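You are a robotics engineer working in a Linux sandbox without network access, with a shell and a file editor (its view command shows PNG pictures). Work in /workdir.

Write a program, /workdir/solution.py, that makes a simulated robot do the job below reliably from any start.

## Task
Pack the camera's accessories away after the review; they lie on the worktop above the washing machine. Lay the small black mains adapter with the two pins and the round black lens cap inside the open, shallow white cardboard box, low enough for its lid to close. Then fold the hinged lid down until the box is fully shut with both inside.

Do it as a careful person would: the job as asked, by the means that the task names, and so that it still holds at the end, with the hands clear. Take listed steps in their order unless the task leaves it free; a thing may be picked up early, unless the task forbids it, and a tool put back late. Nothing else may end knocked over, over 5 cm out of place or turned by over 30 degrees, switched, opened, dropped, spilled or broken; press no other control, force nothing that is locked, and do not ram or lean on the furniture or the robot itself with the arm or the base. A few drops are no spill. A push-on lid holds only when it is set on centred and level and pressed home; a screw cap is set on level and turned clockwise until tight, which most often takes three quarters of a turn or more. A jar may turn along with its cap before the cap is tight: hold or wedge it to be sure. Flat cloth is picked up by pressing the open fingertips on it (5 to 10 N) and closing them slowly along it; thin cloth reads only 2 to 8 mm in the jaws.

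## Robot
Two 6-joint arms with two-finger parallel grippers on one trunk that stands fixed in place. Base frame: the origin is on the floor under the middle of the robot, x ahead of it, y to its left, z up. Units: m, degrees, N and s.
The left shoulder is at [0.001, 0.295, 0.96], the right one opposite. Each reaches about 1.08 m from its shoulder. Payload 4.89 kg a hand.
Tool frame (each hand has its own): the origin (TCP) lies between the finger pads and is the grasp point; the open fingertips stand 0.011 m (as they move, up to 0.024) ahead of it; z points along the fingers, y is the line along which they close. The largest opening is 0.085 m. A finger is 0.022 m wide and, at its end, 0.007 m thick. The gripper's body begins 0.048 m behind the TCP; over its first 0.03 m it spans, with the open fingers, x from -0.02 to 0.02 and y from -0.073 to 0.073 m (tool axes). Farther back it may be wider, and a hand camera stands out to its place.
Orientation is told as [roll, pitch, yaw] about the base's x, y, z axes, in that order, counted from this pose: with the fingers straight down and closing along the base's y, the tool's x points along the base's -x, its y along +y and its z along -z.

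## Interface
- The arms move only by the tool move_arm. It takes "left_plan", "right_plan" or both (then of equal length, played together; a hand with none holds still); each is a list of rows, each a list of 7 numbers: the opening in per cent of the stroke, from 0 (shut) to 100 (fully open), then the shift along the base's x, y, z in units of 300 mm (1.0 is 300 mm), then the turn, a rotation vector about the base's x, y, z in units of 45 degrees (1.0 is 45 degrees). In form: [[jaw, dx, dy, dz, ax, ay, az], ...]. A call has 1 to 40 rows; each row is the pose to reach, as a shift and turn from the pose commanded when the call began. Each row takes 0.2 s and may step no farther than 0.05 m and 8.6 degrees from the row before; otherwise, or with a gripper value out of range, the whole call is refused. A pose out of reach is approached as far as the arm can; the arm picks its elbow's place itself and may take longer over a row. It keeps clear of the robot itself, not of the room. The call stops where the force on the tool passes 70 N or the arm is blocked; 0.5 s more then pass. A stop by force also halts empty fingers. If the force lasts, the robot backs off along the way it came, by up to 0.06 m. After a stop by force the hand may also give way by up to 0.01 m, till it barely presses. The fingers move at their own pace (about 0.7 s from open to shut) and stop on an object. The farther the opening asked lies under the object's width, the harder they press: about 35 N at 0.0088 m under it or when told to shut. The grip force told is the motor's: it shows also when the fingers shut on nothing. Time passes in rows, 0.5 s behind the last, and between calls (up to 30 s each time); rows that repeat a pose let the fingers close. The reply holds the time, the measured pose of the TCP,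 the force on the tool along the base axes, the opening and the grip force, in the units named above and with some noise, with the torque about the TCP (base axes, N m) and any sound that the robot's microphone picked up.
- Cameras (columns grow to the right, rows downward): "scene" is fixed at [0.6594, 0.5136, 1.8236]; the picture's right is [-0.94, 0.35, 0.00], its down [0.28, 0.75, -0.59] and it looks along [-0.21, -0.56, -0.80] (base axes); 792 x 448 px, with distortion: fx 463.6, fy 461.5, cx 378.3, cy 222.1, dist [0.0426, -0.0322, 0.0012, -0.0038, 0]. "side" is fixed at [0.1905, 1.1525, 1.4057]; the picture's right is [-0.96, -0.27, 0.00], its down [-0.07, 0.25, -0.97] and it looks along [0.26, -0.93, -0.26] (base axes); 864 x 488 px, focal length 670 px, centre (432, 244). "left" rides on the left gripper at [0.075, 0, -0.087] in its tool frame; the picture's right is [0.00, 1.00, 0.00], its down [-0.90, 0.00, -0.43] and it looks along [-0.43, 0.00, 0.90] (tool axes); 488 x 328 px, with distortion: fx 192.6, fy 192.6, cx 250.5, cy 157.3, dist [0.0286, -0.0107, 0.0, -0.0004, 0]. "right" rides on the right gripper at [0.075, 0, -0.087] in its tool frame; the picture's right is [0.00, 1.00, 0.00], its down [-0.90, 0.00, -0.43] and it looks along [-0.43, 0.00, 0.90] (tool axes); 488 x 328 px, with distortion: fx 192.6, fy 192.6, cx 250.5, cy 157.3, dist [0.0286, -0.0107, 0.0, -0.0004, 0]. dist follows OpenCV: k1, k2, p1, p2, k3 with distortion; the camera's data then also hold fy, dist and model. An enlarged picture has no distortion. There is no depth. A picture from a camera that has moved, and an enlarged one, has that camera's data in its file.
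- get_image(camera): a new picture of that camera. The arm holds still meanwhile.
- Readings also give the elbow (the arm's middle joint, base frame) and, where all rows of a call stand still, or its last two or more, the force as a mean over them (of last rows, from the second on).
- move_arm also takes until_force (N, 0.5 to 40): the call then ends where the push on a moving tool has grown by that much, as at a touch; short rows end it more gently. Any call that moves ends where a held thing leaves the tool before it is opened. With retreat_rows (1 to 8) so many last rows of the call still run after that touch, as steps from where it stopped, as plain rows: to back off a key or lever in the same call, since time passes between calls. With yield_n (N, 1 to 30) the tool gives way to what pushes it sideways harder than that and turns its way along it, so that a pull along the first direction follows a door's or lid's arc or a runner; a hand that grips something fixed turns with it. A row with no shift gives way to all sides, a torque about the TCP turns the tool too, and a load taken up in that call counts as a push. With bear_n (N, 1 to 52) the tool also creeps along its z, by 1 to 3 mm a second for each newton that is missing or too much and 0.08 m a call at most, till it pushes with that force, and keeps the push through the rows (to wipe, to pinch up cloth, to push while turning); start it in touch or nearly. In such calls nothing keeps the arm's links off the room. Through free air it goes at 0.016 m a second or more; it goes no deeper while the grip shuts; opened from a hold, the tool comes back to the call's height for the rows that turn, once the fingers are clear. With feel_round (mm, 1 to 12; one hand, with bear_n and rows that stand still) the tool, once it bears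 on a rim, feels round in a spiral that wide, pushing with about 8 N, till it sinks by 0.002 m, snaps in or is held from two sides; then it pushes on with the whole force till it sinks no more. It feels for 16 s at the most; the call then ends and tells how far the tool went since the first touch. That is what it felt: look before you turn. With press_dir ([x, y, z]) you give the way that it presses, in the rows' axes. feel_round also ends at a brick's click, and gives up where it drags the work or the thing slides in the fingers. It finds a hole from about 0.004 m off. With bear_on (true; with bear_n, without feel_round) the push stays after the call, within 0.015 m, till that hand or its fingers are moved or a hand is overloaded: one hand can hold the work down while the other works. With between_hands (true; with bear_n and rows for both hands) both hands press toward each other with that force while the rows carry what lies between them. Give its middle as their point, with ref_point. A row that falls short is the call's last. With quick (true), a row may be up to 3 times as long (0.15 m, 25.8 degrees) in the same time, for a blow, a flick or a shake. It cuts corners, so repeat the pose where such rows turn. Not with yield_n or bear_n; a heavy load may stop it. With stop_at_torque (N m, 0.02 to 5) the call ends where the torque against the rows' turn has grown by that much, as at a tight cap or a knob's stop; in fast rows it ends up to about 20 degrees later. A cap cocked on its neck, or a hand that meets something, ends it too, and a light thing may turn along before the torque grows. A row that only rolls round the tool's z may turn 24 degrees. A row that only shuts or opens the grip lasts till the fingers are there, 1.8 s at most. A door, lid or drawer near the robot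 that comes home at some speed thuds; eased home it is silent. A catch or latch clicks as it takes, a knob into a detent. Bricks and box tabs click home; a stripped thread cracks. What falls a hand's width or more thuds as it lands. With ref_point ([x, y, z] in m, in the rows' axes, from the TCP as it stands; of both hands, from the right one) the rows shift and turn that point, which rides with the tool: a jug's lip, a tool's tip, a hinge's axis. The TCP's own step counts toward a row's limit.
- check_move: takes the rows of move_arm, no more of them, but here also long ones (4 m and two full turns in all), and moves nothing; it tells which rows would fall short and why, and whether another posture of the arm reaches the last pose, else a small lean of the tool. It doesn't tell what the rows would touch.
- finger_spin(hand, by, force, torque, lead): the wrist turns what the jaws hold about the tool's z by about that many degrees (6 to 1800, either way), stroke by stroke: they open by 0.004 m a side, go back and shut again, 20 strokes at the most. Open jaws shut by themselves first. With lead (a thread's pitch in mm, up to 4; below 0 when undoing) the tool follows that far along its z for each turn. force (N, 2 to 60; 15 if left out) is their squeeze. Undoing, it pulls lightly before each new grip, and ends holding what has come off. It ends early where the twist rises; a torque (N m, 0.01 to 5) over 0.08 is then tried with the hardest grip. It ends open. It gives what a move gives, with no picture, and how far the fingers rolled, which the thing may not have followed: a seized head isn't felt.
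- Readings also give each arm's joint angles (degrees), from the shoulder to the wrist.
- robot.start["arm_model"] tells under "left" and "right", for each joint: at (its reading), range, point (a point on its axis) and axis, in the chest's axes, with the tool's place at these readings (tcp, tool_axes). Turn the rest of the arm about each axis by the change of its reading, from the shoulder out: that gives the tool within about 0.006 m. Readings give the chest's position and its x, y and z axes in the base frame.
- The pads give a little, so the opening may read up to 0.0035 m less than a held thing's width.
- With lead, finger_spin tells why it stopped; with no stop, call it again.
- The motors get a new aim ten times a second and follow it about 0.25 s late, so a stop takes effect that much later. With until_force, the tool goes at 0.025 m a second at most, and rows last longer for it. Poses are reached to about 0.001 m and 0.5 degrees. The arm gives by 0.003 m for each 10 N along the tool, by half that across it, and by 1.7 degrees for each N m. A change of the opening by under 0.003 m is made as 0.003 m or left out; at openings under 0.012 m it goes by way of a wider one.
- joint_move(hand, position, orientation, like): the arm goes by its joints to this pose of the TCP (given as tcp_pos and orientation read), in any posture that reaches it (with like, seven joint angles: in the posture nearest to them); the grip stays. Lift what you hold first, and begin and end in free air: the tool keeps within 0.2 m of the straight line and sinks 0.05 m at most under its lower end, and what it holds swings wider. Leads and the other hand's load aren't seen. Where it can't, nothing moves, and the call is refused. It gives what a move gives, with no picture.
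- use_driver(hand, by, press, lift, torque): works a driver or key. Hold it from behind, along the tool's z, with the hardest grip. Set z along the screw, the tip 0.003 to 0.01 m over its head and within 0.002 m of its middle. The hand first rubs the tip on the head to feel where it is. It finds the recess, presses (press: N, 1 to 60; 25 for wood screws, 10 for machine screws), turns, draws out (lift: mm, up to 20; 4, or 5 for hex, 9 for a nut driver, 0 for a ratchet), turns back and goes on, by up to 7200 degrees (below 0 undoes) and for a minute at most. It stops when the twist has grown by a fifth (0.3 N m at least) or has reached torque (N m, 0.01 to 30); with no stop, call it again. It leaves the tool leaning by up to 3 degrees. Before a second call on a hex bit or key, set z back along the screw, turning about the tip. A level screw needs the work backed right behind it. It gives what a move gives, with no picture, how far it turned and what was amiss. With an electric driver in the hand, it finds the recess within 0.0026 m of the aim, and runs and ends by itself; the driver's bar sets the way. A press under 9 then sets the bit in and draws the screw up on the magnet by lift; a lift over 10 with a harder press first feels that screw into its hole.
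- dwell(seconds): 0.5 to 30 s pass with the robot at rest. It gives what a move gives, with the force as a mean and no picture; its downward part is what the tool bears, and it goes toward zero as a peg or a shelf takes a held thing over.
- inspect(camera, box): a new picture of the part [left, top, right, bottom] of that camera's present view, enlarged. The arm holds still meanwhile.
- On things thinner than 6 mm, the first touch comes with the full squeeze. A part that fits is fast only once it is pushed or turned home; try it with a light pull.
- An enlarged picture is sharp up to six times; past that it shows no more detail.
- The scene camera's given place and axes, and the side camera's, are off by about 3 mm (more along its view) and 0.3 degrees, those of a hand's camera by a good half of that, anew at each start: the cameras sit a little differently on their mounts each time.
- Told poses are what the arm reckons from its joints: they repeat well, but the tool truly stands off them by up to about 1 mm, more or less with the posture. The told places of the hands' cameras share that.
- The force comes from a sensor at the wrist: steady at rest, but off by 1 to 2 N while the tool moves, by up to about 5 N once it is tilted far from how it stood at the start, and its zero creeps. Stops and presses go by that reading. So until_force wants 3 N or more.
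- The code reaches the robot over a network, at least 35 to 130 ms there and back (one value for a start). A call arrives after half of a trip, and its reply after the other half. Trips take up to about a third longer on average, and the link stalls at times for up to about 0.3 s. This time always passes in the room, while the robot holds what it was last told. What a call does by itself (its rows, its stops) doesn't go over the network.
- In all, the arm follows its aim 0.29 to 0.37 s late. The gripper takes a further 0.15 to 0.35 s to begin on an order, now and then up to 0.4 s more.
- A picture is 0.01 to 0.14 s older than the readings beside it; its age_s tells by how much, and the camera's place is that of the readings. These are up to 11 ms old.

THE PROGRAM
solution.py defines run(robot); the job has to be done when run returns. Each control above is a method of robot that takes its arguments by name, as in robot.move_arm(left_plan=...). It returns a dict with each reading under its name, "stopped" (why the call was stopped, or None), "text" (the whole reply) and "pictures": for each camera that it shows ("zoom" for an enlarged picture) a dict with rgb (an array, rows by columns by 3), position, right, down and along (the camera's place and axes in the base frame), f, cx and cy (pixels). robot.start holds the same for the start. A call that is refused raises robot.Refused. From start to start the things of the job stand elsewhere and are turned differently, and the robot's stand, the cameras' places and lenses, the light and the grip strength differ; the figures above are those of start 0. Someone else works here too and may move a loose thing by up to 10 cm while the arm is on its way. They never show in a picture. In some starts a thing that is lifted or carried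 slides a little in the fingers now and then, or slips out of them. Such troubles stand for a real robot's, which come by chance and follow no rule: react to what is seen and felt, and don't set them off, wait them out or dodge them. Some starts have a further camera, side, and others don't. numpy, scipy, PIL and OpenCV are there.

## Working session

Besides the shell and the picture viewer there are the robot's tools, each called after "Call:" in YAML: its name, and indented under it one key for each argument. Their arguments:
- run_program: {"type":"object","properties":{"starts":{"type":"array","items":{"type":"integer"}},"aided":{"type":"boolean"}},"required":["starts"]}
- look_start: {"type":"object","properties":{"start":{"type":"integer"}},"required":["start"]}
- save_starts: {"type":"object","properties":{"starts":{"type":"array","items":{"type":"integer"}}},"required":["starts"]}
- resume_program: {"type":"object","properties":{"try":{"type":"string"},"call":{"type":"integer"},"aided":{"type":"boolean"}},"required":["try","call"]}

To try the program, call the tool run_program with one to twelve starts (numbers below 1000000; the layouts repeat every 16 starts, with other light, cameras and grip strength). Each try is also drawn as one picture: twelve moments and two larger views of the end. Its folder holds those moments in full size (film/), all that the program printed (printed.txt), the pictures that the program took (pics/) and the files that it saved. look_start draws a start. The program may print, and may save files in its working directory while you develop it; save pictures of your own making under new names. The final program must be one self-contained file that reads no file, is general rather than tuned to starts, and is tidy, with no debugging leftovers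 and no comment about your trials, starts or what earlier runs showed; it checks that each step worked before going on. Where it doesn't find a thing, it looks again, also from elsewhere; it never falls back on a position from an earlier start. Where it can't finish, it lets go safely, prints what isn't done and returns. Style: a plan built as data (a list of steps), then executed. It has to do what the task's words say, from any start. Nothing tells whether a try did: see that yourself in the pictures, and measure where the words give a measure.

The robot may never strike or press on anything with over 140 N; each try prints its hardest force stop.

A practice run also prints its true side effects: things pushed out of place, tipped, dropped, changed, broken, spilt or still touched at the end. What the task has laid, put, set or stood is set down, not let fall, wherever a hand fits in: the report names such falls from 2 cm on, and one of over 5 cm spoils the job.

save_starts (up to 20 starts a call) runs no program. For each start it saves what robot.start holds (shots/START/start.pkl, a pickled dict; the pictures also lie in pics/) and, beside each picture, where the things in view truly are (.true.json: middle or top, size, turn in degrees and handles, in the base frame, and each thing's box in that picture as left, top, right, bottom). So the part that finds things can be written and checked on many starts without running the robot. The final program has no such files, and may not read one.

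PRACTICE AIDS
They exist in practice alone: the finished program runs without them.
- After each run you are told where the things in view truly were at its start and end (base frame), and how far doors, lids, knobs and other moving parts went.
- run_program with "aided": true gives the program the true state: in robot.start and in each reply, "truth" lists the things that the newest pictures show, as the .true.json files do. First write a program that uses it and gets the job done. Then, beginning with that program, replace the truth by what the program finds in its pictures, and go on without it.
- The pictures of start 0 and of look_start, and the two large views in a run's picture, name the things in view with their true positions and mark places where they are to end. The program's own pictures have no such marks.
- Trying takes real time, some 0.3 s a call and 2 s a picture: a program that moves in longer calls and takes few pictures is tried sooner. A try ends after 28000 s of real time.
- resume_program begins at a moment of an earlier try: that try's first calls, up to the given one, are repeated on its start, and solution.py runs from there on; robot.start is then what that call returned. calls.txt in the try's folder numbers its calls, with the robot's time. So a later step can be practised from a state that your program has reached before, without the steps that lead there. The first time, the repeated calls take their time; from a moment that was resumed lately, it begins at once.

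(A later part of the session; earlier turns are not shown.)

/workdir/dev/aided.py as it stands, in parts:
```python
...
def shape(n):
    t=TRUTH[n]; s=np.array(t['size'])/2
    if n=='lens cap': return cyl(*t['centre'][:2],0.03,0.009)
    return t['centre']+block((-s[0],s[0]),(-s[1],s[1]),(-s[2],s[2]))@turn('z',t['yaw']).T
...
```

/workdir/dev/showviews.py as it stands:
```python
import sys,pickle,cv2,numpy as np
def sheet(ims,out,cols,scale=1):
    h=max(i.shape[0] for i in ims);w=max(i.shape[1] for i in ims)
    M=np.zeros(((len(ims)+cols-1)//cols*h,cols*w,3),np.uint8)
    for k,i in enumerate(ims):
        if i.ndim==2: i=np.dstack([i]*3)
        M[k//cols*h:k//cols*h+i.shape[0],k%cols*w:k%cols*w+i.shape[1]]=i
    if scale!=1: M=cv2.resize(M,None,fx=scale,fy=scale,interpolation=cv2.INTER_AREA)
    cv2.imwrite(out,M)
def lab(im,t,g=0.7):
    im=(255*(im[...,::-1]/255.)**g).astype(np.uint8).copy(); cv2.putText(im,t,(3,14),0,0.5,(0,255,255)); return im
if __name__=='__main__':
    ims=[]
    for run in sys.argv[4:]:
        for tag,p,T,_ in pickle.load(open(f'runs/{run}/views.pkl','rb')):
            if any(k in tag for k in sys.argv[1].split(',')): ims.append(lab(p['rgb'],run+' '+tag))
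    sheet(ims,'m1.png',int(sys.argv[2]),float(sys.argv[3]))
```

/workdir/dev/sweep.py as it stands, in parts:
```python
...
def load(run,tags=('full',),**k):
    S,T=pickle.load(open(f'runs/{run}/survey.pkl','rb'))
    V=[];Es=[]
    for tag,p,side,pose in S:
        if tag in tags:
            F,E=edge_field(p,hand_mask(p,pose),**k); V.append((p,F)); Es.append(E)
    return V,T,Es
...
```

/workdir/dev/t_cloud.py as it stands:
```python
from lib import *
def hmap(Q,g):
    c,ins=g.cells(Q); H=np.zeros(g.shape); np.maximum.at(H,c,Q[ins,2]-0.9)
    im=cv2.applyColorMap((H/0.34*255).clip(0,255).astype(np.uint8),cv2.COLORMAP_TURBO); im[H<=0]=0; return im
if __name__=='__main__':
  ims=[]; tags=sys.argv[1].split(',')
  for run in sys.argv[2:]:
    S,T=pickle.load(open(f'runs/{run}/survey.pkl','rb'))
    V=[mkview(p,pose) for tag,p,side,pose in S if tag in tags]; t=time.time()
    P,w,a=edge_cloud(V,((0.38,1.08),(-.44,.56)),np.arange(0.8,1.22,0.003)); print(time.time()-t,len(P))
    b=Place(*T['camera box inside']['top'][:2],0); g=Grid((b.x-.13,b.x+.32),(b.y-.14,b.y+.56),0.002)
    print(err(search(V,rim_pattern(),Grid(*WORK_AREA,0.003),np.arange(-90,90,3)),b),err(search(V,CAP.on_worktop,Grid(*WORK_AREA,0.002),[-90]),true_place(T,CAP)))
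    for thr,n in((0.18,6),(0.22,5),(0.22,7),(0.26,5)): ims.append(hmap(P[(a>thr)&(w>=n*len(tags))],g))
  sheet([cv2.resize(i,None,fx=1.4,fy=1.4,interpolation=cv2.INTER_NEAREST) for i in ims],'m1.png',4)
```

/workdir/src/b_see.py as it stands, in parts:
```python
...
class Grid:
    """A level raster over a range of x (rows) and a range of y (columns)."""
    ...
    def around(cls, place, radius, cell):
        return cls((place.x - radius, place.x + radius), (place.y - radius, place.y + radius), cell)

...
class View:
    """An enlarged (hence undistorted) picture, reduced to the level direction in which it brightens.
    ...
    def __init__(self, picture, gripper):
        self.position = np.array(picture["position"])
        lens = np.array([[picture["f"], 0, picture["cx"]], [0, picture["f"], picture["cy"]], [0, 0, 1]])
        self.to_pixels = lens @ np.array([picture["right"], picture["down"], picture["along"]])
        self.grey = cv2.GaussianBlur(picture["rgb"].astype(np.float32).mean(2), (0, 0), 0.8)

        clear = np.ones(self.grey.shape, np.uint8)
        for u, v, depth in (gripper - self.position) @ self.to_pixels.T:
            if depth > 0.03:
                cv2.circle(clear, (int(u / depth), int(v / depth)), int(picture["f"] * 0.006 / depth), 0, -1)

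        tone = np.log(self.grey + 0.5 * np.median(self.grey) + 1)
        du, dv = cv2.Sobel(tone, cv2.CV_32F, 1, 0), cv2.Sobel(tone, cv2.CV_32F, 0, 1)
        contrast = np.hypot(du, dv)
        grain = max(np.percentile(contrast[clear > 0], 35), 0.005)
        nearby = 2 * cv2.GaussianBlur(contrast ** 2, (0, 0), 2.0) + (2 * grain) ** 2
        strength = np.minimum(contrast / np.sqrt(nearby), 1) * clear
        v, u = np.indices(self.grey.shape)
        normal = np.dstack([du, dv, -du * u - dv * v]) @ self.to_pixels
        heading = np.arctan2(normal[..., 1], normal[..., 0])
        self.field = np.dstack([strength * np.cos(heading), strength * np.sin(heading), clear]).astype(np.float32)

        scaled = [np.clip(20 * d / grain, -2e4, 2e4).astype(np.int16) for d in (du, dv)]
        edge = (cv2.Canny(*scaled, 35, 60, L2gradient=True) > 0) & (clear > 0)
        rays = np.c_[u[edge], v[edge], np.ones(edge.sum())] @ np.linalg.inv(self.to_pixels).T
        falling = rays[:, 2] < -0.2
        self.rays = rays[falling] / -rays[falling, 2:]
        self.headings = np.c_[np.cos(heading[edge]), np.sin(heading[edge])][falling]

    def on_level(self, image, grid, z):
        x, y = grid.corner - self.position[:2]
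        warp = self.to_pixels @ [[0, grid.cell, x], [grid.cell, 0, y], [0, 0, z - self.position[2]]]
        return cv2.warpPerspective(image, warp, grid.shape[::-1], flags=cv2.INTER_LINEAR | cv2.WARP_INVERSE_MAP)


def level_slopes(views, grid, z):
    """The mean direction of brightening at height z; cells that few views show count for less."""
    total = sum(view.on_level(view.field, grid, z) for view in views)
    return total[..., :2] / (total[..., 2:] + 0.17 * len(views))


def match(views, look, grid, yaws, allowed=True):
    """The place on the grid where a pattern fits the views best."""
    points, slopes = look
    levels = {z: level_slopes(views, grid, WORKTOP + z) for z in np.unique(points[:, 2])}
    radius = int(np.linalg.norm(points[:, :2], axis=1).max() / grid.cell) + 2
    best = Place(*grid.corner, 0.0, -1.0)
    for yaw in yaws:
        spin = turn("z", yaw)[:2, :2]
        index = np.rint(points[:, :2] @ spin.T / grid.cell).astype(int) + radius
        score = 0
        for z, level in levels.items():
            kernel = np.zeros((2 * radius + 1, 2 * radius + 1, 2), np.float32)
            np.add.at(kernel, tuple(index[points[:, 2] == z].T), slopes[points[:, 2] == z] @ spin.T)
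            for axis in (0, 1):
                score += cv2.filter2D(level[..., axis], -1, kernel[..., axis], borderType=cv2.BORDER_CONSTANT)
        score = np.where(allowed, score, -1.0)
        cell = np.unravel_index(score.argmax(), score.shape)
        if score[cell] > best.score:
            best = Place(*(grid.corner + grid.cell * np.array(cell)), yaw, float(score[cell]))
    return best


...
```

```bash
cd /workdir; ls runs; ls runs/015_start13; cat runs/015_start13/printed.txt; cut -c1-190 runs/015_start13/log.txt | head -70
```

```text
002_start0
003_start0
004_start0
005_start0
006_start0
006_start5
007_start0
008_start0
008_start3
009_start0
010_start6
011_start1
011_start2
011_start21
011_start4
011_start7
011_start8
011_start9
012_start10
012_start13
012_start14
012_start3
012_start5
012_start8
013_start0
014_start8
015_start13
015_start17
015_start22
015_start29
015_start33
015_start38
015_start45
015_start6
calls.txt
film
film.png
log.txt
pics
printed.txt
solution.py
adapter -0/0 -0/-0
cap 1/0 -0/-0 -0/0 -0/1 0/-0 1/1 -0/0
right t 1.9 [0.3996, -0.3502, 1.2998] [0.2, -0.1, 0.0] F [-0.6, 0.3, 0.1] w 0.0853 0.1 None []
left t 3.5 [0.3607, 0.1422, 1.3085] [0.0, 0.0, 0.0] F [-0.4, -0.4, -0.2] w 0.0484 0.0 None []
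left t 7.2 [0.7872, 0.3099, 1.0761] [-0.2, 0.3, -23.0] F [-0.6, -0.4, -0.4] w 0.0484 0.1 None []
left t 13.9 [0.7871, 0.3091, 0.9292] [0.4, -0.2, -23.0] F [-0.1, 0.0, 0.3] w 0.0484 0.1 None []
left t 16.7 [0.7873, 0.3092, 0.9212] [0.1, -0.2, -23.0] F [-0.6, -0.1, 0.3] w 0.0484 0.8 stopped in row 11 (left hand): the force on the tool changed by as much as was asked; the commanded p
left t 17.6 [0.7875, 0.3091, 0.9242] [0.2, -0.2, -23.0] F [-0.4, -0.2, -0.3] w 0.0484 0.1 None []
left t 19.3 [0.7875, 0.309, 0.9245] [0.1, -0.2, -23.0] F [-0.7, 0.3, -0.4] w 0.036 30.5 None []
left t 21.5 [0.7871, 0.3092, 1.0744] [0.0, -0.2, -23.0] F [-0.3, 0.0, -1.4] w 0.036 30.3 None []
left t 26.4 [0.8498, 0.33, 1.0759] [0.0, 0.1, 0.1] F [-0.6, 0.1, -0.8] w 0.036 31.1 None []
left t 27.5 [0.8357, 0.2859, 1.0746] [0.0, 0.2, 0.1] F [0.0, 0.0, -0.8] w 0.036 30.7 None []
left t 29.5 [0.8349, 0.2837, 0.931] [-0.2, -0.1, -0.4] F [-0.6, -0.3, -0.4] w 0.036 31.3 None []
left t 31.6 [0.835, 0.2848, 0.9244] [-0.2, 0.0, 0.1] F [-0.6, 0.3, 0.2] w 0.036 31.0 stopped in row 8 (left hand): the force on the tool changed by as much as was asked; the commanded pose n
left t 33.3 [0.835, 0.2848, 0.9244] [-0.2, 0.0, 0.1] F [-0.1, 0.3, 0.0] w 0.048 0.1 None []
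left t 35.0 [0.8351, 0.285, 1.0749] [-0.2, -0.1, 0.1] F [0.0, -0.3, -0.8] w 0.048 0.1 None []
left t 36.0 [0.8349, 0.285, 1.0752] [-0.2, 0.0, 0.1] F [0.2, -0.1, -0.4] w 0.048 0.0 None []
left t 36.9 [0.8353, 0.2855, 1.0751] [0.2, -0.2, 1.0] F [0.4, 0.0, -0.6] w 0.048 0.1 None []
left t 43.5 [0.8353, 0.2849, 0.9304] [0.2, -0.1, 1.1] F [-0.2, -0.5, -0.1] w 0.048 0.1 None []
left t 46.3 [0.8352, 0.2851, 0.9213] [0.1, -0.1, 1.1] F [-0.3, -0.2, 1.0] w 0.048 0.0 stopped in row 11 (left hand): the force on the tool changed by as much as was asked; the commanded pose
left t 47.2 [0.8353, 0.2852, 0.9249] [-0.1, 0.4, 0.6] F [0.0, -0.5, -0.5] w 0.048 0.0 None []
left t 48.7 [0.8352, 0.2851, 0.9244] [-0.1, 0.4, 0.6] F [-0.4, -0.5, -0.8] w 0.036 30.8 None []
left t 51.0 [0.8349, 0.2851, 1.074] [-0.1, 0.5, 0.6] F [0.0, -0.9, -1.1] w 0.036 31.0 None []
left t 55.8 [0.835, 0.2851, 1.0761] [0.2, -0.3, 0.1] F [-0.3, -0.3, -0.8] w 0.036 31.1 None []
left t 57.8 [0.8353, 0.2849, 0.9305] [-0.3, 0.0, 0.1] F [0.0, 0.0, -0.7] w 0.036 31.1 None []
left t 60.2 [0.8347, 0.2846, 0.9241] [-0.3, 0.1, 0.1] F [-0.6, -0.4, 0.6] w 0.036 30.7 stopped in row 9 (left hand): the force on the tool changed by as much as was asked; the commanded pose
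left t 61.7 [0.8347, 0.2845, 0.9242] [0.2, 0.0, 0.1] F [-0.5, -0.4, 0.0] w 0.048 0.1 None []
left t 63.4 [0.8347, 0.2845, 1.0751] [0.1, -0.1, 0.1] F [0.0, 0.1, -0.4] w 0.048 0.1 None []
left t 64.4 [0.8346, 0.2845, 1.0747] [0.2, 0.0, 0.1] F [0.1, -0.1, -0.5] w 0.048 0.2 None []
left t 65.3 [0.835, 0.2853, 1.0749] [-0.3, 0.1, 0.1] F [0.0, -0.2, -1.1] w 0.048 0.1 None []
left t 71.9 [0.8351, 0.2848, 0.9311] [0.2, 0.0, -0.4] F [0.0, -0.1, -0.3] w 0.048 0.1 None []
left t 74.8 [0.8346, 0.285, 0.9211] [0.1, 0.1, 0.1] F [-0.1, -0.5, 1.0] w 0.048 0.5 stopped in row 11 (left hand): the force on the tool changed by as much as was asked; the commanded pose n
left t 75.7 [0.8354, 0.2846, 0.9242] [0.2, 0.0, 0.1] F [-0.6, 0.0, -0.8] w 0.048 0.0 None []
left t 77.6 [0.8353, 0.2846, 0.9243] [0.2, 0.0, 0.1] F [-0.2, -0.3, -0.9] w 0.0 24.4 None []
left t 79.5 [0.8353, 0.2851, 1.0742] [0.0, -0.4, 0.1] F [-0.2, 0.1, -1.1] w 0.0707 0.0 None []
left t 80.9 [0.7699, 0.21, 1.0756] [-0.1, 0.2, -0.3] F [0.0, -0.7, -1.0] w 0.0707 0.0 None []
left t 87.6 [0.7699, 0.2099, 0.9266] [0.2, 0.1, 0.2] F [-0.2, -0.3, 0.0] w 0.0707 0.1 None []
left t 91.0 [0.7703, 0.2098, 0.9156] [0.0, 0.0, 0.1] F [-0.9, -0.3, 0.9] w 0.0707 0.7 stopped in row 13 (left hand): the force on the tool changed by as much as was asked; the commanded pose
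left t 91.9 [0.7699, 0.2099, 0.9197] [0.1, 0.0, 0.1] F [-0.8, 0.1, -0.8] w 0.0707 0.0 None []
left t 94.0 [0.7699, 0.2098, 0.9198] [0.1, 0.0, -0.2] F [-0.5, -0.6, -0.8] w 0.0589 31.1 None []
left t 95.2 [0.7698, 0.2098, 0.9542] [0.1, 0.0, -0.2] F [-0.2, -0.6, -1.2] w 0.0589 30.3 None []
left t 97.1 [0.7663, 0.3222, 0.954] [0.1, 0.0, -0.2] F [-0.8, -0.2, -0.8] w 0.0589 30.5 None []
left t 98.1 [0.7662, 0.3222, 0.9507] [0.1, 0.0, -0.2] F [-0.5, -0.4, -1.1] w 0.0589 30.8 None []
left t 100.6 [0.7654, 0.3227, 0.9441] [-0.4, 0.2, 0.3] F [-0.7, -0.8, 0.4] w 0.0589 30.8 stopped in row 9 (left hand): the force on the tool changed by as much as was asked; the commanded po
left t 102.3 [0.7654, 0.3227, 0.9441] [-0.4, 0.2, 0.3] F [-0.1, -0.6, -0.5] w 0.0704 0.1 None []
left t 103.8 [0.766, 0.3222, 1.0744] [-0.4, 0.2, 0.3] F [-0.3, 0.0, -1.6] w 0.0704 0.0 None []
left t 104.8 [0.7659, 0.3223, 1.0748] [-0.4, 0.2, 0.3] F [-0.2, -0.2, -0.9] w 0.0704 0.0 None []
left t 105.8 [0.765, 0.3235, 1.0757] [0.1, 0.0, -0.2] F [-0.7, -0.6, -0.8] w 0.0704 0.1 None []
left t 108.2 [0.7651, 0.3225, 0.9254] [0.1, 0.1, -0.2] F [-0.2, -0.8, -0.7] w 0.0704 0.1 None []
left t 110.3 [0.7651, 0.3226, 0.9256] [0.1, 0.0, 0.1] F [-1.0, -0.7, -0.9] w 0.0583 30.7 None []
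left t 112.3 [0.7645, 0.3227, 1.0741] [0.1, 0.1, 0.1] F [-0.3, -0.3, -1.0] w 0.0583 30.3 None []
left t 117.1 [0.8505, 0.3299, 1.0758] [0.1, -0.2, 0.1] F [-0.3, -0.1, -0.5] w 0.0583 30.8 None []
left t 118.2 [0.8358, 0.2855, 1.075] [-0.2, -0.2, -0.4] F [-0.5, 0.2, -0.8] w 0.0583 30.8 None []
left t 120.5 [0.8348, 0.285, 0.9316] [-0.2, 0.1, 0.1] F [-0.9, -0.2, -0.6] w 0.0583 30.8 None []
left t 123.4 [0.8345, 0.2844, 0.9195] [0.3, 0.1, 0.1] F [-0.6, -0.4, -0.1] w 0.0583 30.3 None []
left t 124.9 [0.8345, 0.2844, 0.9196] [0.3, 0.1, 0.1] F [-0.5, -0.5, -0.8] w 0.0707 0.1 None []
left t 126.6 [0.8346, 0.2845, 1.0743] [0.3, 0.1, 0.1] F [-0.1, -0.7, -1.0] w 0.0707 0.0 None []
left t 127.7 [0.8341, 0.2844, 1.0756] [0.3, 0.1, 0.1] F [-0.4, -0.5, -0.6] w 0.0707 0.0 None []
left t 128.6 [0.8354, 0.2842, 1.0746] [-0.3, -0.2, 0.1] F [-0.5, -0.1, -0.7] w 0.0707 0.1 None []
left t 135.4 [0.8353, 0.2839, 0.9271] [0.3, 0.2, 0.1] F [-0.5, 0.1, -0.9] w 0.0707 0.1 None []
left t 138.7 [0.8353, 0.284, 0.9159] [0.1, 0.1, 0.1] F [-0.3, -0.3, 0.4] w 0.0713 0.7 stopped in row 13 (left hand): the force on the tool changed by as much as was asked; the commanded pose
left t 139.6 [0.8353, 0.2837, 0.9199] [0.1, 0.1, 0.1] F [-0.6, -0.6, -1.0] w 0.0707 0.1 None []
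left t 141.7 [0.8352, 0.2836, 0.92] [0.2, 0.1, -0.3] F [-1.0, -0.6, -0.8] w 0.0589 31.0 None []
left t 142.9 [0.8347, 0.2841, 0.9535] [0.1, 0.1, -0.3] F [-0.4, -0.4, -1.1] w 0.0589 30.8 None []
left t 144.6 [0.7657, 0.3223, 0.9546] [0.1, -0.1, -0.2] F [0.0, -0.4, -0.7] w 0.0589 31.0 None []
left t 145.6 [0.7665, 0.3217, 0.9503] [0.1, -0.1, -0.2] F [-0.3, 0.0, -0.3] w 0.0589 30.3 None []
left t 147.9 [0.7661, 0.3224, 0.9441] [-0.4, 0.1, 0.2] F [-0.1, -0.4, 0.3] w 0.0589 31.2 stopped in row 9 (left hand): the force on the tool changed by as much as was asked; the commanded po
left t 149.4 [0.7661, 0.3225, 0.9441] [-0.4, 0.1, 0.3] F [0.1, -0.3, -0.6] w 0.0704 0.1 None []
left t 150.9 [0.7659, 0.3221, 1.0746] [-0.4, 0.1, 0.3] F [-0.1, -0.6, -0.9] w 0.0704 0.1 None []
left t 151.9 [0.766, 0.322, 1.0747] [-0.4, 0.1, 0.3] F [-0.5, -0.4, -0.9] w 0.0704 0.1 None []
left t 152.9 [0.7665, 0.3229, 1.0757] [0.1, -0.1, -0.3] F [-0.6, -0.5, -0.7] w 0.0704 0.1 None []
left t 155.3 [0.7655, 0.3233, 0.9251] [0.1, 0.1, 0.3] F [-0.6, -0.4, -0.7] w 0.0704 0.0 None []
```

```bash
cd /workdir; cat dev/collect.py; cat runs/012_start8/printed.txt; python -c "
import pickle
S,T=pickle.load(open('runs/012_start8/survey.pkl','rb'))
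for tag,p,side,pose in S[:6]: print(tag,side,p['rgb'].shape,round(p['f']),p['cx'],p['cy'],p.keys())
for k,v in T.items(): print(k,v)
s=pickle.load(open('shots/0/start.pkl','rb')); print(s.keys()); print({k:v for k,v in s['pictures']['left'].items() if k!='rgb'})
"; grep -h -o "stopped in row.*" runs/01[345]*/log.txt | sed 's/row [0-9]*/row N/' | sort | uniq -c
```

```text
import pickle
def LOG(*a):
    with open('log.txt','a') as f: print(*a,file=f)
def run(robot):
    rd=dict(robot.start); left=Hand(robot,'left',rd); right=Hand(robot,'right',rd)
    S=[];T={}
    def note(r):
        for t in r.get('truth',[]): T[t['name']]=t
    note(robot.start)
    left.aimed_opening=right.aimed_opening=STROKE
    def stand(hand,cam,lean):
        A=attitude(0,lean); hand.go(np.array(cam)-A@CAMERA_ON_TOOL,A)
    def shots(hand):
        for tag,box in(('full',[0,0,487,327]),('mid',[95,5,405,213])):
            r=robot.inspect(camera=hand.side,box=box); note(r)
            S.append((tag,r['pictures']['zoom'],hand.side,(hand.position,hand.axes,hand.opening)))
    stand(left,(0.40,0.42,1.32),5)
    X=((0.40,1.32,5),(0.52,1.32,12),(0.62,1.30,15))
    for hand,ys in((right,(-0.03,-0.18,-0.33)),(left,(0.42,0.27,0.12))):
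        for k,y in enumerate(ys):
            for x,z,lean in (X if k%2==0 else X[::-1]):
                stand(hand,(x,y,z),lean); shots(hand)
        if hand is right: stand(right,(0.40,-0.42,1.32),5)
    pickle.dump((S,T),open('survey.pkl','wb'))
full right (327, 488, 3) 195 251.0 157.2 dict_keys(['position', 'right', 'down', 'along', 'f', 'cx', 'cy', 'age_s', 'rgb'])
mid right (327, 488, 3) 306 244.5 239.0 dict_keys(['position', 'right', 'down', 'along', 'f', 'cx', 'cy', 'age_s', 'rgb'])
full right (327, 488, 3) 195 251.0 157.2 dict_keys(['position', 'right', 'down', 'along', 'f', 'cx', 'cy', 'age_s', 'rgb'])
mid right (327, 488, 3) 306 244.5 239.0 dict_keys(['position', 'right', 'down', 'along', 'f', 'cx', 'cy', 'age_s', 'rgb'])
full right (327, 488, 3) 195 251.0 157.2 dict_keys(['position', 'right', 'down', 'along', 'f', 'cx', 'cy', 'age_s', 'rgb'])
mid right (327, 488, 3) 306 244.5 239.0 dict_keys(['position', 'right', 'down', 'along', 'f', 'cx', 'cy', 'age_s', 'rgb'])
mains adapter {'name': 'mains adapter', 'centre': [0.536, 0.249, 0.912], 'size': [0.062, 0.036, 0.024], 'yaw': -56.0, 'tilt': 0, 'foot_top_z': [0.9, 0.924]}
camera box inside {'name': 'camera box inside', 'top': [0.6, -0.11, 0.903], 'size': [0.188, 0.16], 'yaw': -90.0}
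lens cap {'name': 'lens cap', 'centre': [0.72, 0.26, 0.905], 'size': [0.059, 0.059, 0.009], 'yaw': -90.0, 'tilt': 0, 'foot_top_z': [0.9, 0.909]}
camera box lid {'name': 'camera box lid', 'centre': [0.7, -0.111, 1.026], 'handles': [[0.712, -0.111, 1.112]], 'moves': 'turns', 'axis': [0.0, 1.0, 0.0], 'pivot': [0.688, -0.11, 0.939], 'now': 98.0, 'shut_open': [0.0, 150.0]}
camera box {'name': 'camera box', 'centre': [0.6, -0.11, 0.918], 'size': [0.204, 0.176, 0.037], 'yaw': -90.0, 'tilt': 0, 'foot_top_z': [0.9, 0.937]}
right heat dial {'name': 'right heat dial', 'centre': [0.8, -0.162, 1.192], 'handles': [[0.799, -0.162, 1.193]], 'moves': 'turns', 'axis': [0.86, -0.05, -0.5], 'pivot': [0.807, -0.162, 1.188], 'now': 0.0, 'shut_open': [0.0, 300.0]}
guide leaflet {'name': 'guide leaflet', 'centre': [0.6, -0.055, 0.904], 'corners': [[0.652, -0.087, 0.904], [0.648, -0.018, 0.904], [0.548, -0.023, 0.904], [0.552, -0.093, 0.904]], 'top_z': 0.904, 'own_corners': [[0.548, -0.023, 0.904], [0.552, -0.093, 0.904], [0.652, -0.087, 0.904], [0.648, -0.018, 0.904]], 'lies_open': 1.0}
fryer timer dial {'name': 'fryer timer dial', 'centre': [0.806, -0.054, 1.192], 'handles': [[0.804, -0.054, 1.193]], 'moves': 'turns', 'axis': [0.86, -0.05, -0.5], 'pivot': [0.813, -0.054, 1.188], 'now': 0.0, 'shut_open': [0.0, 300.0]}
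latte mug {'name': 'latte mug', 'centre': [0.571, 0.093, 0.964], 'size': [0.112, 0.075, 0.127], 'yaw': 166.0, 'tilt': 0, 'foot_top_z': [0.9, 1.027], 'handles': [[0.525, 0.105, 0.974]]}
left heat dial {'name': 'left heat dial', 'centre': [0.812, 0.054, 1.192], 'handles': [[0.81, 0.054, 1.193]], 'moves': 'turns', 'axis': [0.86, -0.05, -0.5], 'pivot': [0.818, 0.054, 1.188], 'now': 0.0, 'shut_open': [0.0, 300.0]}
right fryer drawer {'name': 'right fryer drawer', 'centre': [0.818, -0.171, 0.996], 'handles': [[0.718, -0.162, 1.01]], 'moves': 'slides', 'axis': [-1.0, 0.05, 0.0], 'now': 0.0, 'shut_open': [0.0, 0.2]}
tea mug {'name': 'tea mug', 'centre': [0.641, 0.148, 0.954], 'size': [0.106, 0.072, 0.108], 'yaw': 167.0, 'tilt': 0, 'foot_top_z': [0.9, 1.008], 'handles': [[0.597, 0.158, 0.963]]}
tumbler {'name': 'tumbler', 'centre': [0.62, 0.325, 0.946], 'size': [0.08, 0.078, 0.092], 'yaw': -90.0, 'tilt': 0, 'foot_top_z': [0.9, 0.992]}
left fryer drawer {'name': 'left fryer drawer', 'centre': [0.828, 0.009, 0.992], 'handles': [[0.729, 0.035, 1.01]], 'moves': 'slides', 'axis': [-1.0, 0.05, 0.0], 'now': 0.0, 'shut_open': [0.0, 0.2]}
crumpled baking paper {'name': 'crumpled baking paper', 'centre': [0.951, -0.02, 1.248], 'corners': [[1.017, -0.064, 1.235], [1.0, 0.044, 1.24], [0.886, 0.028, 1.24], [0.906, -0.088, 1.243]], 'top_z': 1.267, 'own_corners': [[0.886, 0.028, 1.24], [0.906, -0.088, 1.243], [1.017, -0.064, 1.235], [1.0, 0.044, 1.24]], 'lies_open': 0.83}
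air fryer {'name': 'air fryer', 'centre': [0.923, -0.06, 1.069], 'size': [0.364, 0.294, 0.338], 'yaw': -93.0, 'tilt': 0, 'foot_top_z': [0.9, 1.238]}
crumpled wrapper {'name': 'crumpled wrapper', 'centre': [0.942, -0.178, 1.251], 'corners': [[1.013, -0.117, 1.234], [0.882, -0.1, 1.237], [0.868, -0.24, 1.239], [0.997, -0.264, 1.236]], 'top_z': 1.274, 'own_corners': [[0.882, -0.1, 1.237], [0.868, -0.24, 1.239], [0.997, -0.264, 1.236], [1.013, -0.117, 1.234]], 'lies_open': 0.77}
bottle cap {'name': 'bottle cap', 'centre': [0.9, 0.178, 1.122], 'size': [0.044, 0.044, 0.034], 'yaw': -70.0, 'tilt': 0, 'foot_top_z': [1.105, 1.139]}
chopping board {'name': 'chopping board', 'centre': [0.94, -0.277, 1.011], 'size': [0.012, 0.302, 0.208], 'yaw': -90.0, 'tilt': 0, 'foot_top_z': [0.907, 1.115]}
board stand {'name': 'board stand', 'centre': [0.94, -0.277, 0.933], 'size': [0.042, 0.17, 0.067], 'yaw': -90.0, 'tilt': 0, 'foot_top_z': [0.9, 0.966]}
tap spout {'name': 'tap spout', 'centre': [0.947, 0.68, 1.172], 'handles': [[0.835, 0.68, 1.136]], 'moves': 'turns', 'axis': [0.0, 0.0, 1.0], 'pivot': [1.025, 0.68, 0.992], 'now': 0.0, 'shut_open': [0.0, 60.0]}
drink bottle {'name': 'drink bottle', 'centre': [0.9, 0.178, 1.018], 'size': [0.07, 0.07, 0.236], 'yaw': -70.0, 'tilt': 0, 'foot_top_z': [0.9, 1.136]}
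cereal bowl {'name': 'cereal bowl', 'centre': [0.94, 0.345, 0.934], 'size': [0.15, 0.148, 0.068], 'yaw': -90.0, 'tilt': 0, 'foot_top_z': [0.9, 0.968]}
dict_keys(['stopped', 'text', 't', 'left_tcp_pos', 'left_orientation', 'left_contact_force', 'left_torque', 'left_opening', 'left_grasp_force', 'left_joint angles', 'left_elbow', 'right_tcp_pos', 'right_orientation', 'right_contact_force', 'right_torque', 'right_opening', 'right_grasp_force', 'right_joint angles', 'right_elbow', 'chest position', 'chest axes', 'pictures', 'arm_model'])
{'position': array([0.2913, 0.1261, 1.3899]), 'right': array([-0.0015,  1.    , -0.0035]), 'down': array([0.9019, 0.0028, 0.432 ]), 'along': array([ 0.432 , -0.0026, -0.9019]), 'f': 192.6, 'cx': 250.5, 'cy': 157.3, 'fy': 192.6, 'dist': array([ 0.0286, -0.0107,  0.    , -0.0004,  0.    ]), 'model': 'radial', 'age_s': 0.109}
    125 stopped in row N (left hand): the force on the tool changed by as much as was asked; the commanded pose now lies on the row's line, as far along as the tool got []
```

```bash
cd /workdir; cp -r src src_old; cat > src/a_head.py <<'E'
"""Pack a mains adapter and a lens cap into an open box and fold its lid shut.

Both hand cameras survey the worktop, and the edges in their pictures are triangulated into a
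map of what stands on it. The left hand carries the things along routes planned in that map.
The cap is so thin that the fingertips barely hold it, so it is first rested on the adapter,
where the fingers can reach down past its rim. The right hand then eases the lid down.

Lengths are in metres, angles in degrees, places in the robot's base frame. A pose is the TCP's
x, y, z, roll, pitch and yaw.
"""
from collections import Counter
from dataclasses import dataclass, replace
from functools import cache, partial
from itertools import product
from typing import Callable

import cv2
import numpy as np
from scipy import ndimage, sparse
from scipy.sparse.csgraph import dijkstra
from scipy.spatial import cKDTree
from scipy.spatial.transform import Rotation

WORKTOP = 0.90
WORK_AREA = ((0.38, 1.08), (-0.44, 0.56))

BOX_HALF = np.array([0.088, 0.102])  # from the middle to the hinge side, and along the hinge
BOX_WALL = 0.003
BOX_FLOOR = 0.003
BOX_RIM = 0.037
HINGE_HEIGHT = 0.039
LID_LENGTH = 0.176
SHUT_HEIGHT = 0.041

STROKE = 0.085
FINGER_HALF_WIDTH = 0.011
WRIST_BEHIND_TCP = 0.242
FINGERS_DOWN = np.diag([-1.0, 1.0, -1.0])
UP = np.array([0.0, 0.0, 1.0])


class Trouble(Exception):
    """A step could not be completed."""


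# ---------------------------------------------------------------- shapes

def turn(axis, degrees):
    return Rotation.from_euler(axis, degrees, degrees=True).as_matrix()


def tool_axes(pose):
    return turn("xyz", pose[3:]) @ FINGERS_DOWN


def raised(pose, height):
    return pose + np.r_[UP * height, 0, 0, 0]


def block(x, y, z, spacing=0.004):
    """Points on the surface of a cuboid with these three ranges."""
    ticks = [np.linspace(lo, hi, int(np.ceil(abs(hi - lo) / spacing)) + 1) for lo, hi in (x, y, z)]
    grid = np.stack(np.meshgrid(*ticks, indexing="ij"), -1)
    skin = np.ones(grid.shape[:3], bool)
    skin[1:-1, 1:-1, 1:-1] = False
    return grid[skin]


def contour(half_x, half_y, corner, height, middle=(0.0, 0.0)):
    """Points round a level rounded rectangle, and their outward normals."""
    angle = np.radians(np.arange(0.5, 360, 1.0))
    ring = np.sign([np.cos(angle), np.sin(angle)]).T * [half_x - corner, half_y - corner]
    ring = ring + corner * np.c_[np.cos(angle), np.sin(angle)]
    ring = np.vstack([ring, ring[:1]])
    run = np.r_[0, np.cumsum(np.linalg.norm(np.diff(ring, axis=0), axis=1))]
    even = np.linspace(0, run[-1], int(run[-1] / 0.001), endpoint=False)
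    points = np.stack([np.interp(even, run, ring[:, axis]) for axis in (0, 1)], -1)
    normals = (np.roll(points, -1, 0) - np.roll(points, 1, 0)) @ [[0, -1], [1, 0]]
    normals /= np.linalg.norm(normals, axis=1, keepdims=True)
    return np.c_[points + middle, np.full(len(points), height)], normals


def circle(radius, height):
    return contour(radius, radius, radius, height)


@dataclass(frozen=True)
class Place:
    """Where something stands, its underside `level` above the worktop, and how surely it was seen."""
    x: float
    y: float
    yaw: float
    level: float = 0.0
    certainty: float = 0.0

    @property
    def foot(self):
        return np.array([self.x, self.y, WORKTOP + self.level])

    def to_base(self, points):
        return np.asarray(points) @ turn("z", self.yaw).T + self.foot

    def to_own(self, points):
        return (np.asarray(points) - self.foot) @ turn("z", self.yaw)

    def distance(self, points):
        return np.linalg.norm((points - self.foot)[..., :2], axis=-1)


class Pattern:
    """How a thing looks from above: contours, each weighted by how it brightens outward.

    The weights are scaled so that a match of `convincing` gives a certainty of one.
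    """

    def __init__(self, convincing, *strokes, level=0.0):
        slopes = np.vstack([weight * normals for (_, normals), weight in strokes])
        self.slopes = slopes / np.linalg.norm(slopes, axis=1).sum() / convincing
        self.points, self.level = np.vstack([points for (points, _), _ in strokes]), level
        self.radius = np.linalg.norm(self.points[:, :2], axis=1).max()


@dataclass(frozen=True, eq=False)
class Thing:
    """A thing to pack, in its own frame: the origin is under the part that the fingers hold."""
    name: str
    width: float
    height: float
    is_round: bool
    surface: np.ndarray
    loose: tuple
    boxed: tuple
    slot: tuple  # its preferred place in the box


ADAPTER = Thing(
    name="mains adapter", width=0.036, height=0.024, is_round=False, slot=(-0.02, 0.05),
    surface=np.vstack([block((-0.022, 0.022), (-0.018, 0.018), (0.0, 0.024)),
                       block((0.022, 0.04), (-0.012, 0.012), (0.01, 0.014))]),
    loose=(Pattern(0.15, (contour(0.0195, 0.0165, 0.004, 0.022), -0.7),
                   (contour(0.0225, 0.0195, 0.005, 0.012), 0.7),
                   (contour(0.011, 0.003, 0.002, 0.024), -1.0),
                   (contour(0.009, 0.0018, 0.0018, 0.012, (0.03, 0.0095)), -1.5),
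                   (contour(0.009, 0.0018, 0.0018, 0.012, (0.03, -0.0095)), -1.5),
                   (contour(0.029, 0.026, 0.01, 0.0), 0.3)),),
    boxed=(Pattern(0.3, (contour(0.0215, 0.018, 0.003, 0.022), 1.0),
                   (contour(0.0215, 0.018, 0.003, 0.002), 1.0), level=BOX_FLOOR),))

CAP = Thing(
    name="lens cap", width=0.059, height=0.009, is_round=True, slot=(-0.02, -0.04),
    surface=np.vstack([circle(radius, height)[0][::3] for radius in (0.01, 0.02, 0.0295) for height in (0.0, 0.009)]),
    loose=tuple(Pattern(0.18, (circle(0.0315, 0.001), 1.0), (circle(0.0285, 0.005), -0.6),
                        (circle(0.0255, 0.01), 0.6), level=level) for level in (0.0, ADAPTER.height)),
    boxed=(Pattern(0.4, (circle(0.0295, 0.005), 1.0), level=BOX_FLOOR),))


def rim_pattern():
    """The white walls, lighter than the dark worktop and than the shade behind the front wall."""
    def facing(axis, signs, offset, height):
        points, normals = contour(*(BOX_HALF + offset), 0.001, height)
        chosen = np.isin(np.rint(normals[:, axis]), signs)
        return points[chosen], normals[chosen]

    return Pattern(0.25, (facing(0, [-1], -BOX_WALL, BOX_RIM), 1.0), (facing(0, [-1], 0.0, 0.0), -0.7),
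                   (facing(1, [-1, 1], 0.002, BOX_RIM), -1.0))


def lid_edge(angle):
    """The middle of the lid's free edge in the box's frame, whose x points to the hinge."""
    angle = np.radians(angle)
    return np.array([BOX_HALF[0] - LID_LENGTH * np.cos(angle), 0.0, HINGE_HEIGHT + LID_LENGTH * np.sin(angle)])


def box_surface(lid_angle):
    """Points on the walls and the lid in the box's frame."""
    walls = [contour(*(BOX_HALF - inset), 0.001, BOX_RIM)[0] for inset in (0.0, BOX_WALL)]
    spine = np.linspace([BOX_HALF[0], 0.0, HINGE_HEIGHT], lid_edge(lid_angle), 60)
    lid = spine[:, None] + block((-0.002, 0.002), (-BOX_HALF[1], BOX_HALF[1]), (0.0, 0.0))
    return np.vstack(walls + [lid.reshape(-1, 3)])


def within_box(box, points, margin=0.0):
    return (np.abs(box.to_own(points)[..., :2]) < BOX_HALF + margin).all(-1)


def tip_length(opening):
    """How far the fingertips stand ahead of the TCP; the linkage lengthens as it shuts."""
    return np.sqrt(0.0571 ** 2 - (opening / 2 - 0.0054) ** 2) - 0.0325


@cache
def gripper_surface(opening):
    """Points on the fingers, their links, the body, the camera and the wrist in the tool frame."""
    half, tip = opening / 2, tip_length(opening)
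    link = block((-0.014, 0.014), (-0.012, 0.0), (-0.093, tip - 0.042), 0.006)
    link[:, 1] += np.interp(link[:, 2], [-0.085, tip - 0.042], [0.07, half + 0.033])
    finger = np.vstack([block((-FINGER_HALF_WIDTH, FINGER_HALF_WIDTH), (half, half + 0.007), (tip - 0.04, tip)),
                        block((-0.008, 0.008), (half + 0.007, half + 0.014), (tip - 0.04, tip - 0.006), 0.007),
                        block((-0.02, 0.02), (half, half + 0.014), (tip - 0.055, tip - 0.04), 0.007),
                        link])
    wrist = [circle(0.04, z)[0][::10] for z in np.arange(-0.095, -0.3, -0.012)]
    return np.vstack([finger, finger * [1, -1, 1], *wrist,
                      block((-0.02, 0.02), (-0.043, 0.043), (-0.095, -0.048), 0.01),
                      block((0.04, 0.098), (-0.016, 0.016), (-0.118, -0.081), 0.008),
                      block((-0.056, -0.02), (-0.016, 0.016), (-0.122, -0.078), 0.008)])


def gripper_at(pose, opening):
    return pose[:3] + gripper_surface(opening) @ tool_axes(pose).T

E
python - <<'E'
s=open('/workdir/src_old/b_see.py').read()
a=s.index('def match(')
s=s[:a]+'''def match(views, pattern, grid, yaws, allowed):
    """The place among the allowed cells where a pattern fits the views best."""
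    heights = pattern.points[:, 2]
    layers = {z: level_slopes(views, grid, WORKTOP + pattern.level + z) for z in np.unique(heights)}
    radius = int(pattern.radius / grid.cell) + 2
    best = Place(*grid.corner, 0.0, pattern.level, -1.0)
    for yaw in yaws:
        spin = turn("z", yaw)[:2, :2]
        index = np.rint(pattern.points[:, :2] @ spin.T / grid.cell).astype(int) + radius
        score = 0
        for z, layer in layers.items():
            kernel = np.zeros((2 * radius + 1, 2 * radius + 1, 2), np.float32)
            np.add.at(kernel, tuple(index[heights == z].T), pattern.slopes[heights == z] @ spin.T)
            for axis in (0, 1):
                score += cv2.filter2D(layer[..., axis], -1, kernel[..., axis], borderType=cv2.BORDER_CONSTANT)
        score = np.where(allowed, score, -1.0)
        cell = np.unravel_index(score.argmax(), score.shape)
        if score[cell] > best.certainty:
            best = Place(*(grid.corner + grid.cell * np.array(cell)), yaw, pattern.level, float(score[cell]))
    return best


def search(views, pattern, grid, yaws, allowed):
    """A coarse match over the grid, then a fine one about the best place."""
    rough = match(views, pattern, grid, yaws, allowed)
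    if rough.certainty < 0:
        return rough
    fine = Grid.around(rough, pattern.radius + 0.006, 0.0007)
    spread = np.ptp(yaws[:2]) * np.linspace(-1, 1, 11)
    return match(views, pattern, fine, np.unique(rough.yaw + spread), rough.distance(fine.points()) < 0.005)


def measure_lid(views, box):
    """The lid's angle: the one at which the views agree best on an edge along its free end."""
    def evidence(angle):
        edge = box.to_base(lid_edge(angle) + np.outer(np.linspace(-0.9, 0.9, 60), [0, BOX_HALF[1], 0]))
        total = sum(view.field_at(edge) for view in views)
        return abs(np.mean(total[:, :2] @ turn("z", box.yaw)[:2, 0] / (total[:, 2] + 0.17 * len(views))))

    return max(np.arange(60.0, 150.0, 0.25), key=evidence)


def edge_cloud(views):
    """Triangulate the pictures' edges: each goes to the height at which the other views agree most."""
    grid = Grid(*WORK_AREA, 0.002)
    origins = np.vstack([np.broadcast_to(view.position, view.rays.shape) for view in views])
    rays, headings = np.vstack([view.rays for view in views]), np.vstack([view.headings for view in views])
    owners = np.concatenate([np.full(len(view.rays), number) for number, view in enumerate(views)])
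    agreement, cloud = np.zeros(len(rays)), np.zeros_like(rays)
    for z in WORKTOP + np.arange(-0.1, 0.32, 0.003):
        slopes = level_slopes(views, grid, z)
        sharpness = np.sqrt(cv2.GaussianBlur((slopes ** 2).sum(2), (0, 0), 1.0))
        points = origins + rays * (origins[:, 2:] - z)
        cells, inside = grid.cells(points)
        score = np.zeros(len(rays))
        score[inside] = ((slopes[cells] * headings[inside]).sum(1) + sharpness[cells]) / 2
        better = score > agreement
        agreement[better], cloud[better] = score[better], points[better]
    sure = (agreement > 0.22) & (cloud[:, 2] > WORKTOP + 0.012)
    cloud, owners = cloud[sure], owners[sure]
    witnesses = sum(np.isfinite(cKDTree(cloud[owners == number]).query(cloud, distance_upper_bound=0.003)[0])
                    for number in np.unique(owners))
    return cloud[witnesses >= len(views) / 4]

'''
s=s.replace('''cv2.WARP_INVERSE_MAP)

''','''cv2.WARP_INVERSE_MAP)

    def field_at(self, points):
        u, v, depth = ((points - self.position) @ self.to_pixels.T).astype(np.float32).T[:, None]
        return cv2.remap(self.field, u / depth, v / depth, cv2.INTER_LINEAR)[0] * (depth.T > 0)

''',1)
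s=s.replace('def on_level(self, image, grid, z)','def field_on(self, grid, z)').replace('cv2.warpPerspective(image,','cv2.warpPerspective(self.field,').replace('view.on_level(view.field, grid, z)','view.field_on(grid, z)')
s=s.replace('self.grey','grey')
open('/workdir/src/b_see.py','w').write(s)
E
cat > src/c_plan.py <<'E'

# ---------------------------------------------------------------- planning

VOXEL = 0.004
STRIDE = 2  # voxels between the places of a route
LEVELS = (0.014, 0.038, 0.075, 0.17)  # heights at which a thing's underside travels
LEVEL_RISKS = (0.1, 0.6, 3.0, 4.0)
LEANS = (0, -10, 10, -25, 25, -40, 40)
YAW_RANGE = (-150, 120)
YAW_STEP = 15
JAW_PLAY = 0.012
TIP_GAP = 0.0015
OVERHANG = 0.015  # how far the fingertips may reach below a thing that rests on another
LEAST_CLEARANCE = 0.005
EASY_STRETCH = 0.785


def crowding(clearance):
    return np.exp((0.02 - clearance) / 0.004)


def arm_stretch(tcp, along, side):
    """The span that upper arm and forearm must make, and the level way out from the shoulder."""
    wrist = tcp - WRIST_BEHIND_TCP * along - [0.06, 0.42 if side == "left" else -0.42, 0.96]
    radius = np.linalg.norm(wrist[..., :2], axis=-1)
    in_plane = np.sqrt(np.maximum(radius ** 2 - 0.127 ** 2, 0)) - 0.1
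    return np.hypot(in_plane, wrist[..., 2]), wrist * [1, 1, 0] / radius[..., None]


def within_reach(pose, side):
    """The pose, drawn toward the shoulder as far as the arm needs."""
    while True:
        stretch, outward = arm_stretch(pose[:3], tool_axes(pose)[:, 2], side)
        if stretch < EASY_STRETCH + 0.02:
            return pose
        pose = pose - np.r_[0.002 * outward, 0, 0, 0]


def subdivide(poses, step, swing=7.5):
    """The way from the first pose through the others, in steps no longer than these."""
    way = []
    for here, there in zip(poses, poses[1:]):
        gap = there - here
        count = int(np.ceil(max(np.linalg.norm(gap[:3]) / step, np.linalg.norm(gap[3:]) / swing, 1)))
        way.extend(np.linspace(here, there, count + 1)[1:])
    return way


class Room:
    """The distance to what stands on the worktop. All below a seen point counts as solid."""

    def __init__(self, points):
        self.grid = Grid(*(np.array(WORK_AREA) + [-0.24, 0.24]), VOXEL)
        cells, inside = self.grid.cells(points)
        heights = np.full(self.grid.shape, -1.0)
        np.maximum.at(heights, cells, points[inside, 2] - WORKTOP)
        free = VOXEL * (np.arange(96) - 0.5) > heights[..., None]
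        self.distance = np.moveaxis(VOXEL * ndimage.distance_transform_edt(free), 2, 0).astype(np.float32)

    def clearance(self, points):
        (rows, columns), inside = self.grid.cells(points)
        layers = np.clip(np.rint((points[inside, 2] - WORKTOP) / VOXEL), 0, len(self.distance) - 1)
        return self.distance[layers.astype(int), rows, columns].min(initial=1.0)

    def free_way(self, start, goal, side):
        """The poses by which an empty hand gets to a goal: straight, or up and round by the front."""
        options = [[start, goal]]
        for rise in (0.0, 0.06):
            top = max(start[2], goal[2]) + rise
            first, last = (raised(pose, top - pose[2]) for pose in (start, goal))
            for back in (0.0, 0.08, 0.16):
                front = [np.r_[min(start[0], goal[0]) - back, pose[1:]] for pose in (first, last)]
                options += [[start, first, last, goal], [start, first, *front, last, goal]]
        ways = [[within_reach(pose, side) for pose in subdivide(option, 0.04)] for option in options]
        clearances = [np.array([self.clearance(gripper_at(pose, STROKE)) for pose in way]) for way in ways]
        best = np.argmin([(1 + crowding(clear - 0.015)).sum() for clear in clearances])
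        if clearances[best].min() < min(LEAST_CLEARANCE, self.clearance(gripper_at(start, STROKE))):
            raise Trouble(f"the {side} hand has no clear way")
        return ways[best]


@dataclass(frozen=True)
class Grip:
    """How a thing sits in the left hand. The twist is the thing's yaw less the tool's."""
    thing: Thing
    twist: float
    lean: float
    overhang: float

    def pose(self, foot, yaw):
        """The pose that holds the thing level with its foot at this point."""
        along = tool_axes([0, 0, 0, 0, -self.lean, yaw])[:, 2]
        tip = TIP_GAP + FINGER_HALF_WIDTH * abs(np.sin(np.radians(self.lean))) - self.overhang
        middle = max(self.thing.height / 2, tip)
        ahead = (middle - tip) / -along[2] - tip_length(self.thing.width)
        return np.r_[foot + UP * middle + along * ahead, 0, -self.lean, yaw]


@dataclass(frozen=True)
class Route:
    """One carry: the grip, the poses from pick-up to set-down, and where the thing is then."""
    grip: Grip
    poses: list
    end: Place


class Planner:
    """Searches the grips, heights, turns and places by which a thing can be carried.

    Height costs more the nearer it is to the worktop's front, since a thing may slip.
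    """

    def __init__(self, room, place, low, high, front):
        self.room, self.place = room, place
        middle = np.rint((place.foot[:2] - room.grid.corner) / VOXEL).astype(int)
        self.origin, beyond = (np.maximum(span / (STRIDE * VOXEL), 0).astype(int)
                               for span in (place.foot[:2] - low, high - place.foot[:2]))
        self.first, self.last = middle - STRIDE * self.origin, middle + STRIDE * beyond
        self.feet = self.window(room.grid.points())
        self.exposure = 1 + np.exp(np.minimum((front + 0.07 - self.feet[..., 0]) / 0.015, 5))

    def window(self, layer, shift=(0, 0)):
        return layer[tuple(slice(lo, hi + 1, STRIDE) for lo, hi in zip(self.first + shift, self.last + shift))]

    def clearances(self, offsets):
        """The clearance of a body, given about a foot on the worktop, at each place."""
        voxels = np.rint(offsets[np.argsort(offsets[:, 2])] / VOXEL).astype(int)
        underside = voxels[np.unique(voxels[:, 0] * 1000 + voxels[:, 1], return_index=True)[1]]
        least = np.ones(self.feet.shape[:2], np.float32)
        for voxel in underside[underside[:, 2] < len(self.room.distance)]:
            np.minimum(least, self.window(self.room.distance[max(voxel[2], 0)], voxel[:2]), out=least)
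        return least

    def strain(self, grip, level, yaw, carrying):
        """The clearance of the hand at each place, and a price for crowding and stretching there."""
        pose = grip.pose(UP * level, yaw)
        body = gripper_at(pose, grip.thing.width + (0 if carrying else JAW_PLAY))
        if carrying:
            body = np.vstack([body, grip.thing.surface @ turn("z", yaw + grip.twist).T + UP * level])
        is_low = body[:, 2] < level + 0.015
        low, high = self.clearances(body[is_low]), self.clearances(body[~is_low])
        tcp = self.feet + pose[:3] + UP * (0 if carrying else LEVELS[2] - level)
        stretch, _ = arm_stretch(tcp, tool_axes(pose)[:, 2], "left")
        price = crowding(low) + crowding(high) + np.exp((stretch - EASY_STRETCH) / 0.008)
        clearance = np.minimum(low, high)
        return clearance, np.where((clearance > LEAST_CLEARANCE) & (stretch < EASY_STRETCH + 0.02), price, np.inf)

    def route(self, thing, end_level, end_cost, daring=1.0):
        """The cheapest carry. end_cost tells, for a yaw of the thing, what ending at each place costs."""
        end_cost, options = cache(end_cost), []
        for twist, lean in product((0,) if thing.is_round else (0, 180), LEANS[:5] if thing.is_round else LEANS):
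            grip = Grip(thing, twist, lean, OVERHANG if self.place.level > OVERHANG else 0.0)
            yaws = np.arange(-180, 180, YAW_STEP) + (0 if thing.is_round else self.place.yaw % YAW_STEP)
            yaws = yaws[(yaws >= YAW_RANGE[0]) & (yaws <= YAW_RANGE[1])]
            tolls = np.full(len(yaws), np.inf)
            for t, yaw in enumerate(yaws):
                if thing.is_round or abs((yaw + twist - self.place.yaw + 180) % 360 - 180) < 1:
                    price = self.strain(grip, self.place.level, yaw, False)[1][tuple(self.origin)]
                    tolls[t] = 0.15 * price + 0.5 * (lean / 25) ** 2
            options.append((grip, yaws, tolls))

        least, best = np.inf, None
        for grip, yaws, tolls in sorted(options, key=lambda option: option[2].min()):
            if tolls.min() < least:
                cost, route = self.route_with(grip, yaws, tolls, end_level, end_cost, daring)
                if cost < least:
                    least, best = cost, route
        if best is None:
            raise Trouble(f"there is no clear way to grip and carry the {thing.name}")
        return best

    def route_with(self, grip, yaws, tolls, end_level, end_cost, daring):
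        strains = np.array([[self.strain(grip, level, yaw, True) for yaw in yaws] for level in LEVELS])
        clearance = strains[:, :, 0]
        risk = np.reshape(LEVEL_RISKS, (-1, 1, 1, 1)) * self.exposure / daring
        price = 1 + risk + strains[:, :, 1]
        node = np.arange(price.size).reshape(price.shape)
        source, links = price.size, []

        def link(first, second, length):
            cost = length * (price.flat[first] + price.flat[second]) / 2
            links.append([part[np.isfinite(cost)] for part in (cost, first, second)])

        step = STRIDE * VOXEL
        link(node[..., 1:, :], node[..., :-1, :], step)
        link(node[..., 1:], node[..., :-1], step)
        link(node[..., 1:, 1:], node[..., :-1, :-1], np.sqrt(2) * step)
        link(node[..., 1:, :-1], node[..., :-1, 1:], np.sqrt(2) * step)
        link(node[:, 1:], node[:, :-1], 0.015)
        link(node[1:], node[:-1], np.diff(LEVELS).reshape(-1, 1, 1, 1))

        def climb(level):
            rise = np.reshape(LEVELS, (-1, 1, 1, 1)) - level
            return np.where(rise > 0.005, rise * price, np.inf)

        entry = tolls + climb(self.place.level)[(..., *self.origin)]
        usable = np.isfinite(entry)
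        links.append([entry[usable], np.full(usable.sum(), source), node[(..., *self.origin)][usable]])
        costs, *ends = (np.concatenate(part) for part in zip(*links))
        totals, parents = dijkstra(sparse.csr_matrix((costs, ends), shape=(source + 1,) * 2), directed=False,
                                   indices=source, return_predecessors=True)
        totals = totals[:-1].reshape(price.shape) + climb(end_level)
        totals += [0.15 * self.strain(grip, end_level, yaw, False)[1] + end_cost((yaw + grip.twist) % 360)
                   for yaw in yaws]
        if not np.isfinite(totals).any():
            return np.inf, None

        path = [totals.argmin()]
        while parents[path[0]] != source:
            path.insert(0, parents[path[0]])
        h, t, i, j = np.unravel_index(path, price.shape)
        feet = self.feet[i, j] + np.outer(np.array(LEVELS)[h], UP)
        feet[:, :2] += (self.place.foot - self.feet[tuple(self.origin)])[:2]
        end = Place(*feet[-1, :2], yaws[t[-1]] + grip.twist, end_level)
        poses, effort = [grip.pose(self.place.foot, yaws[t[0]])], 0.0
        for n in range(len(path)):
            effort += step / min(clearance.flat[path[n]], 0.032)
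            is_corner = n in (0, len(path) - 1) or not h[n - 1] == h[n] == h[n + 1]
            if is_corner or effort >= 1:
                poses += [grip.pose(feet[n], yaws[t[n]])] * (2 if is_corner else 1)
                effort = 0.0
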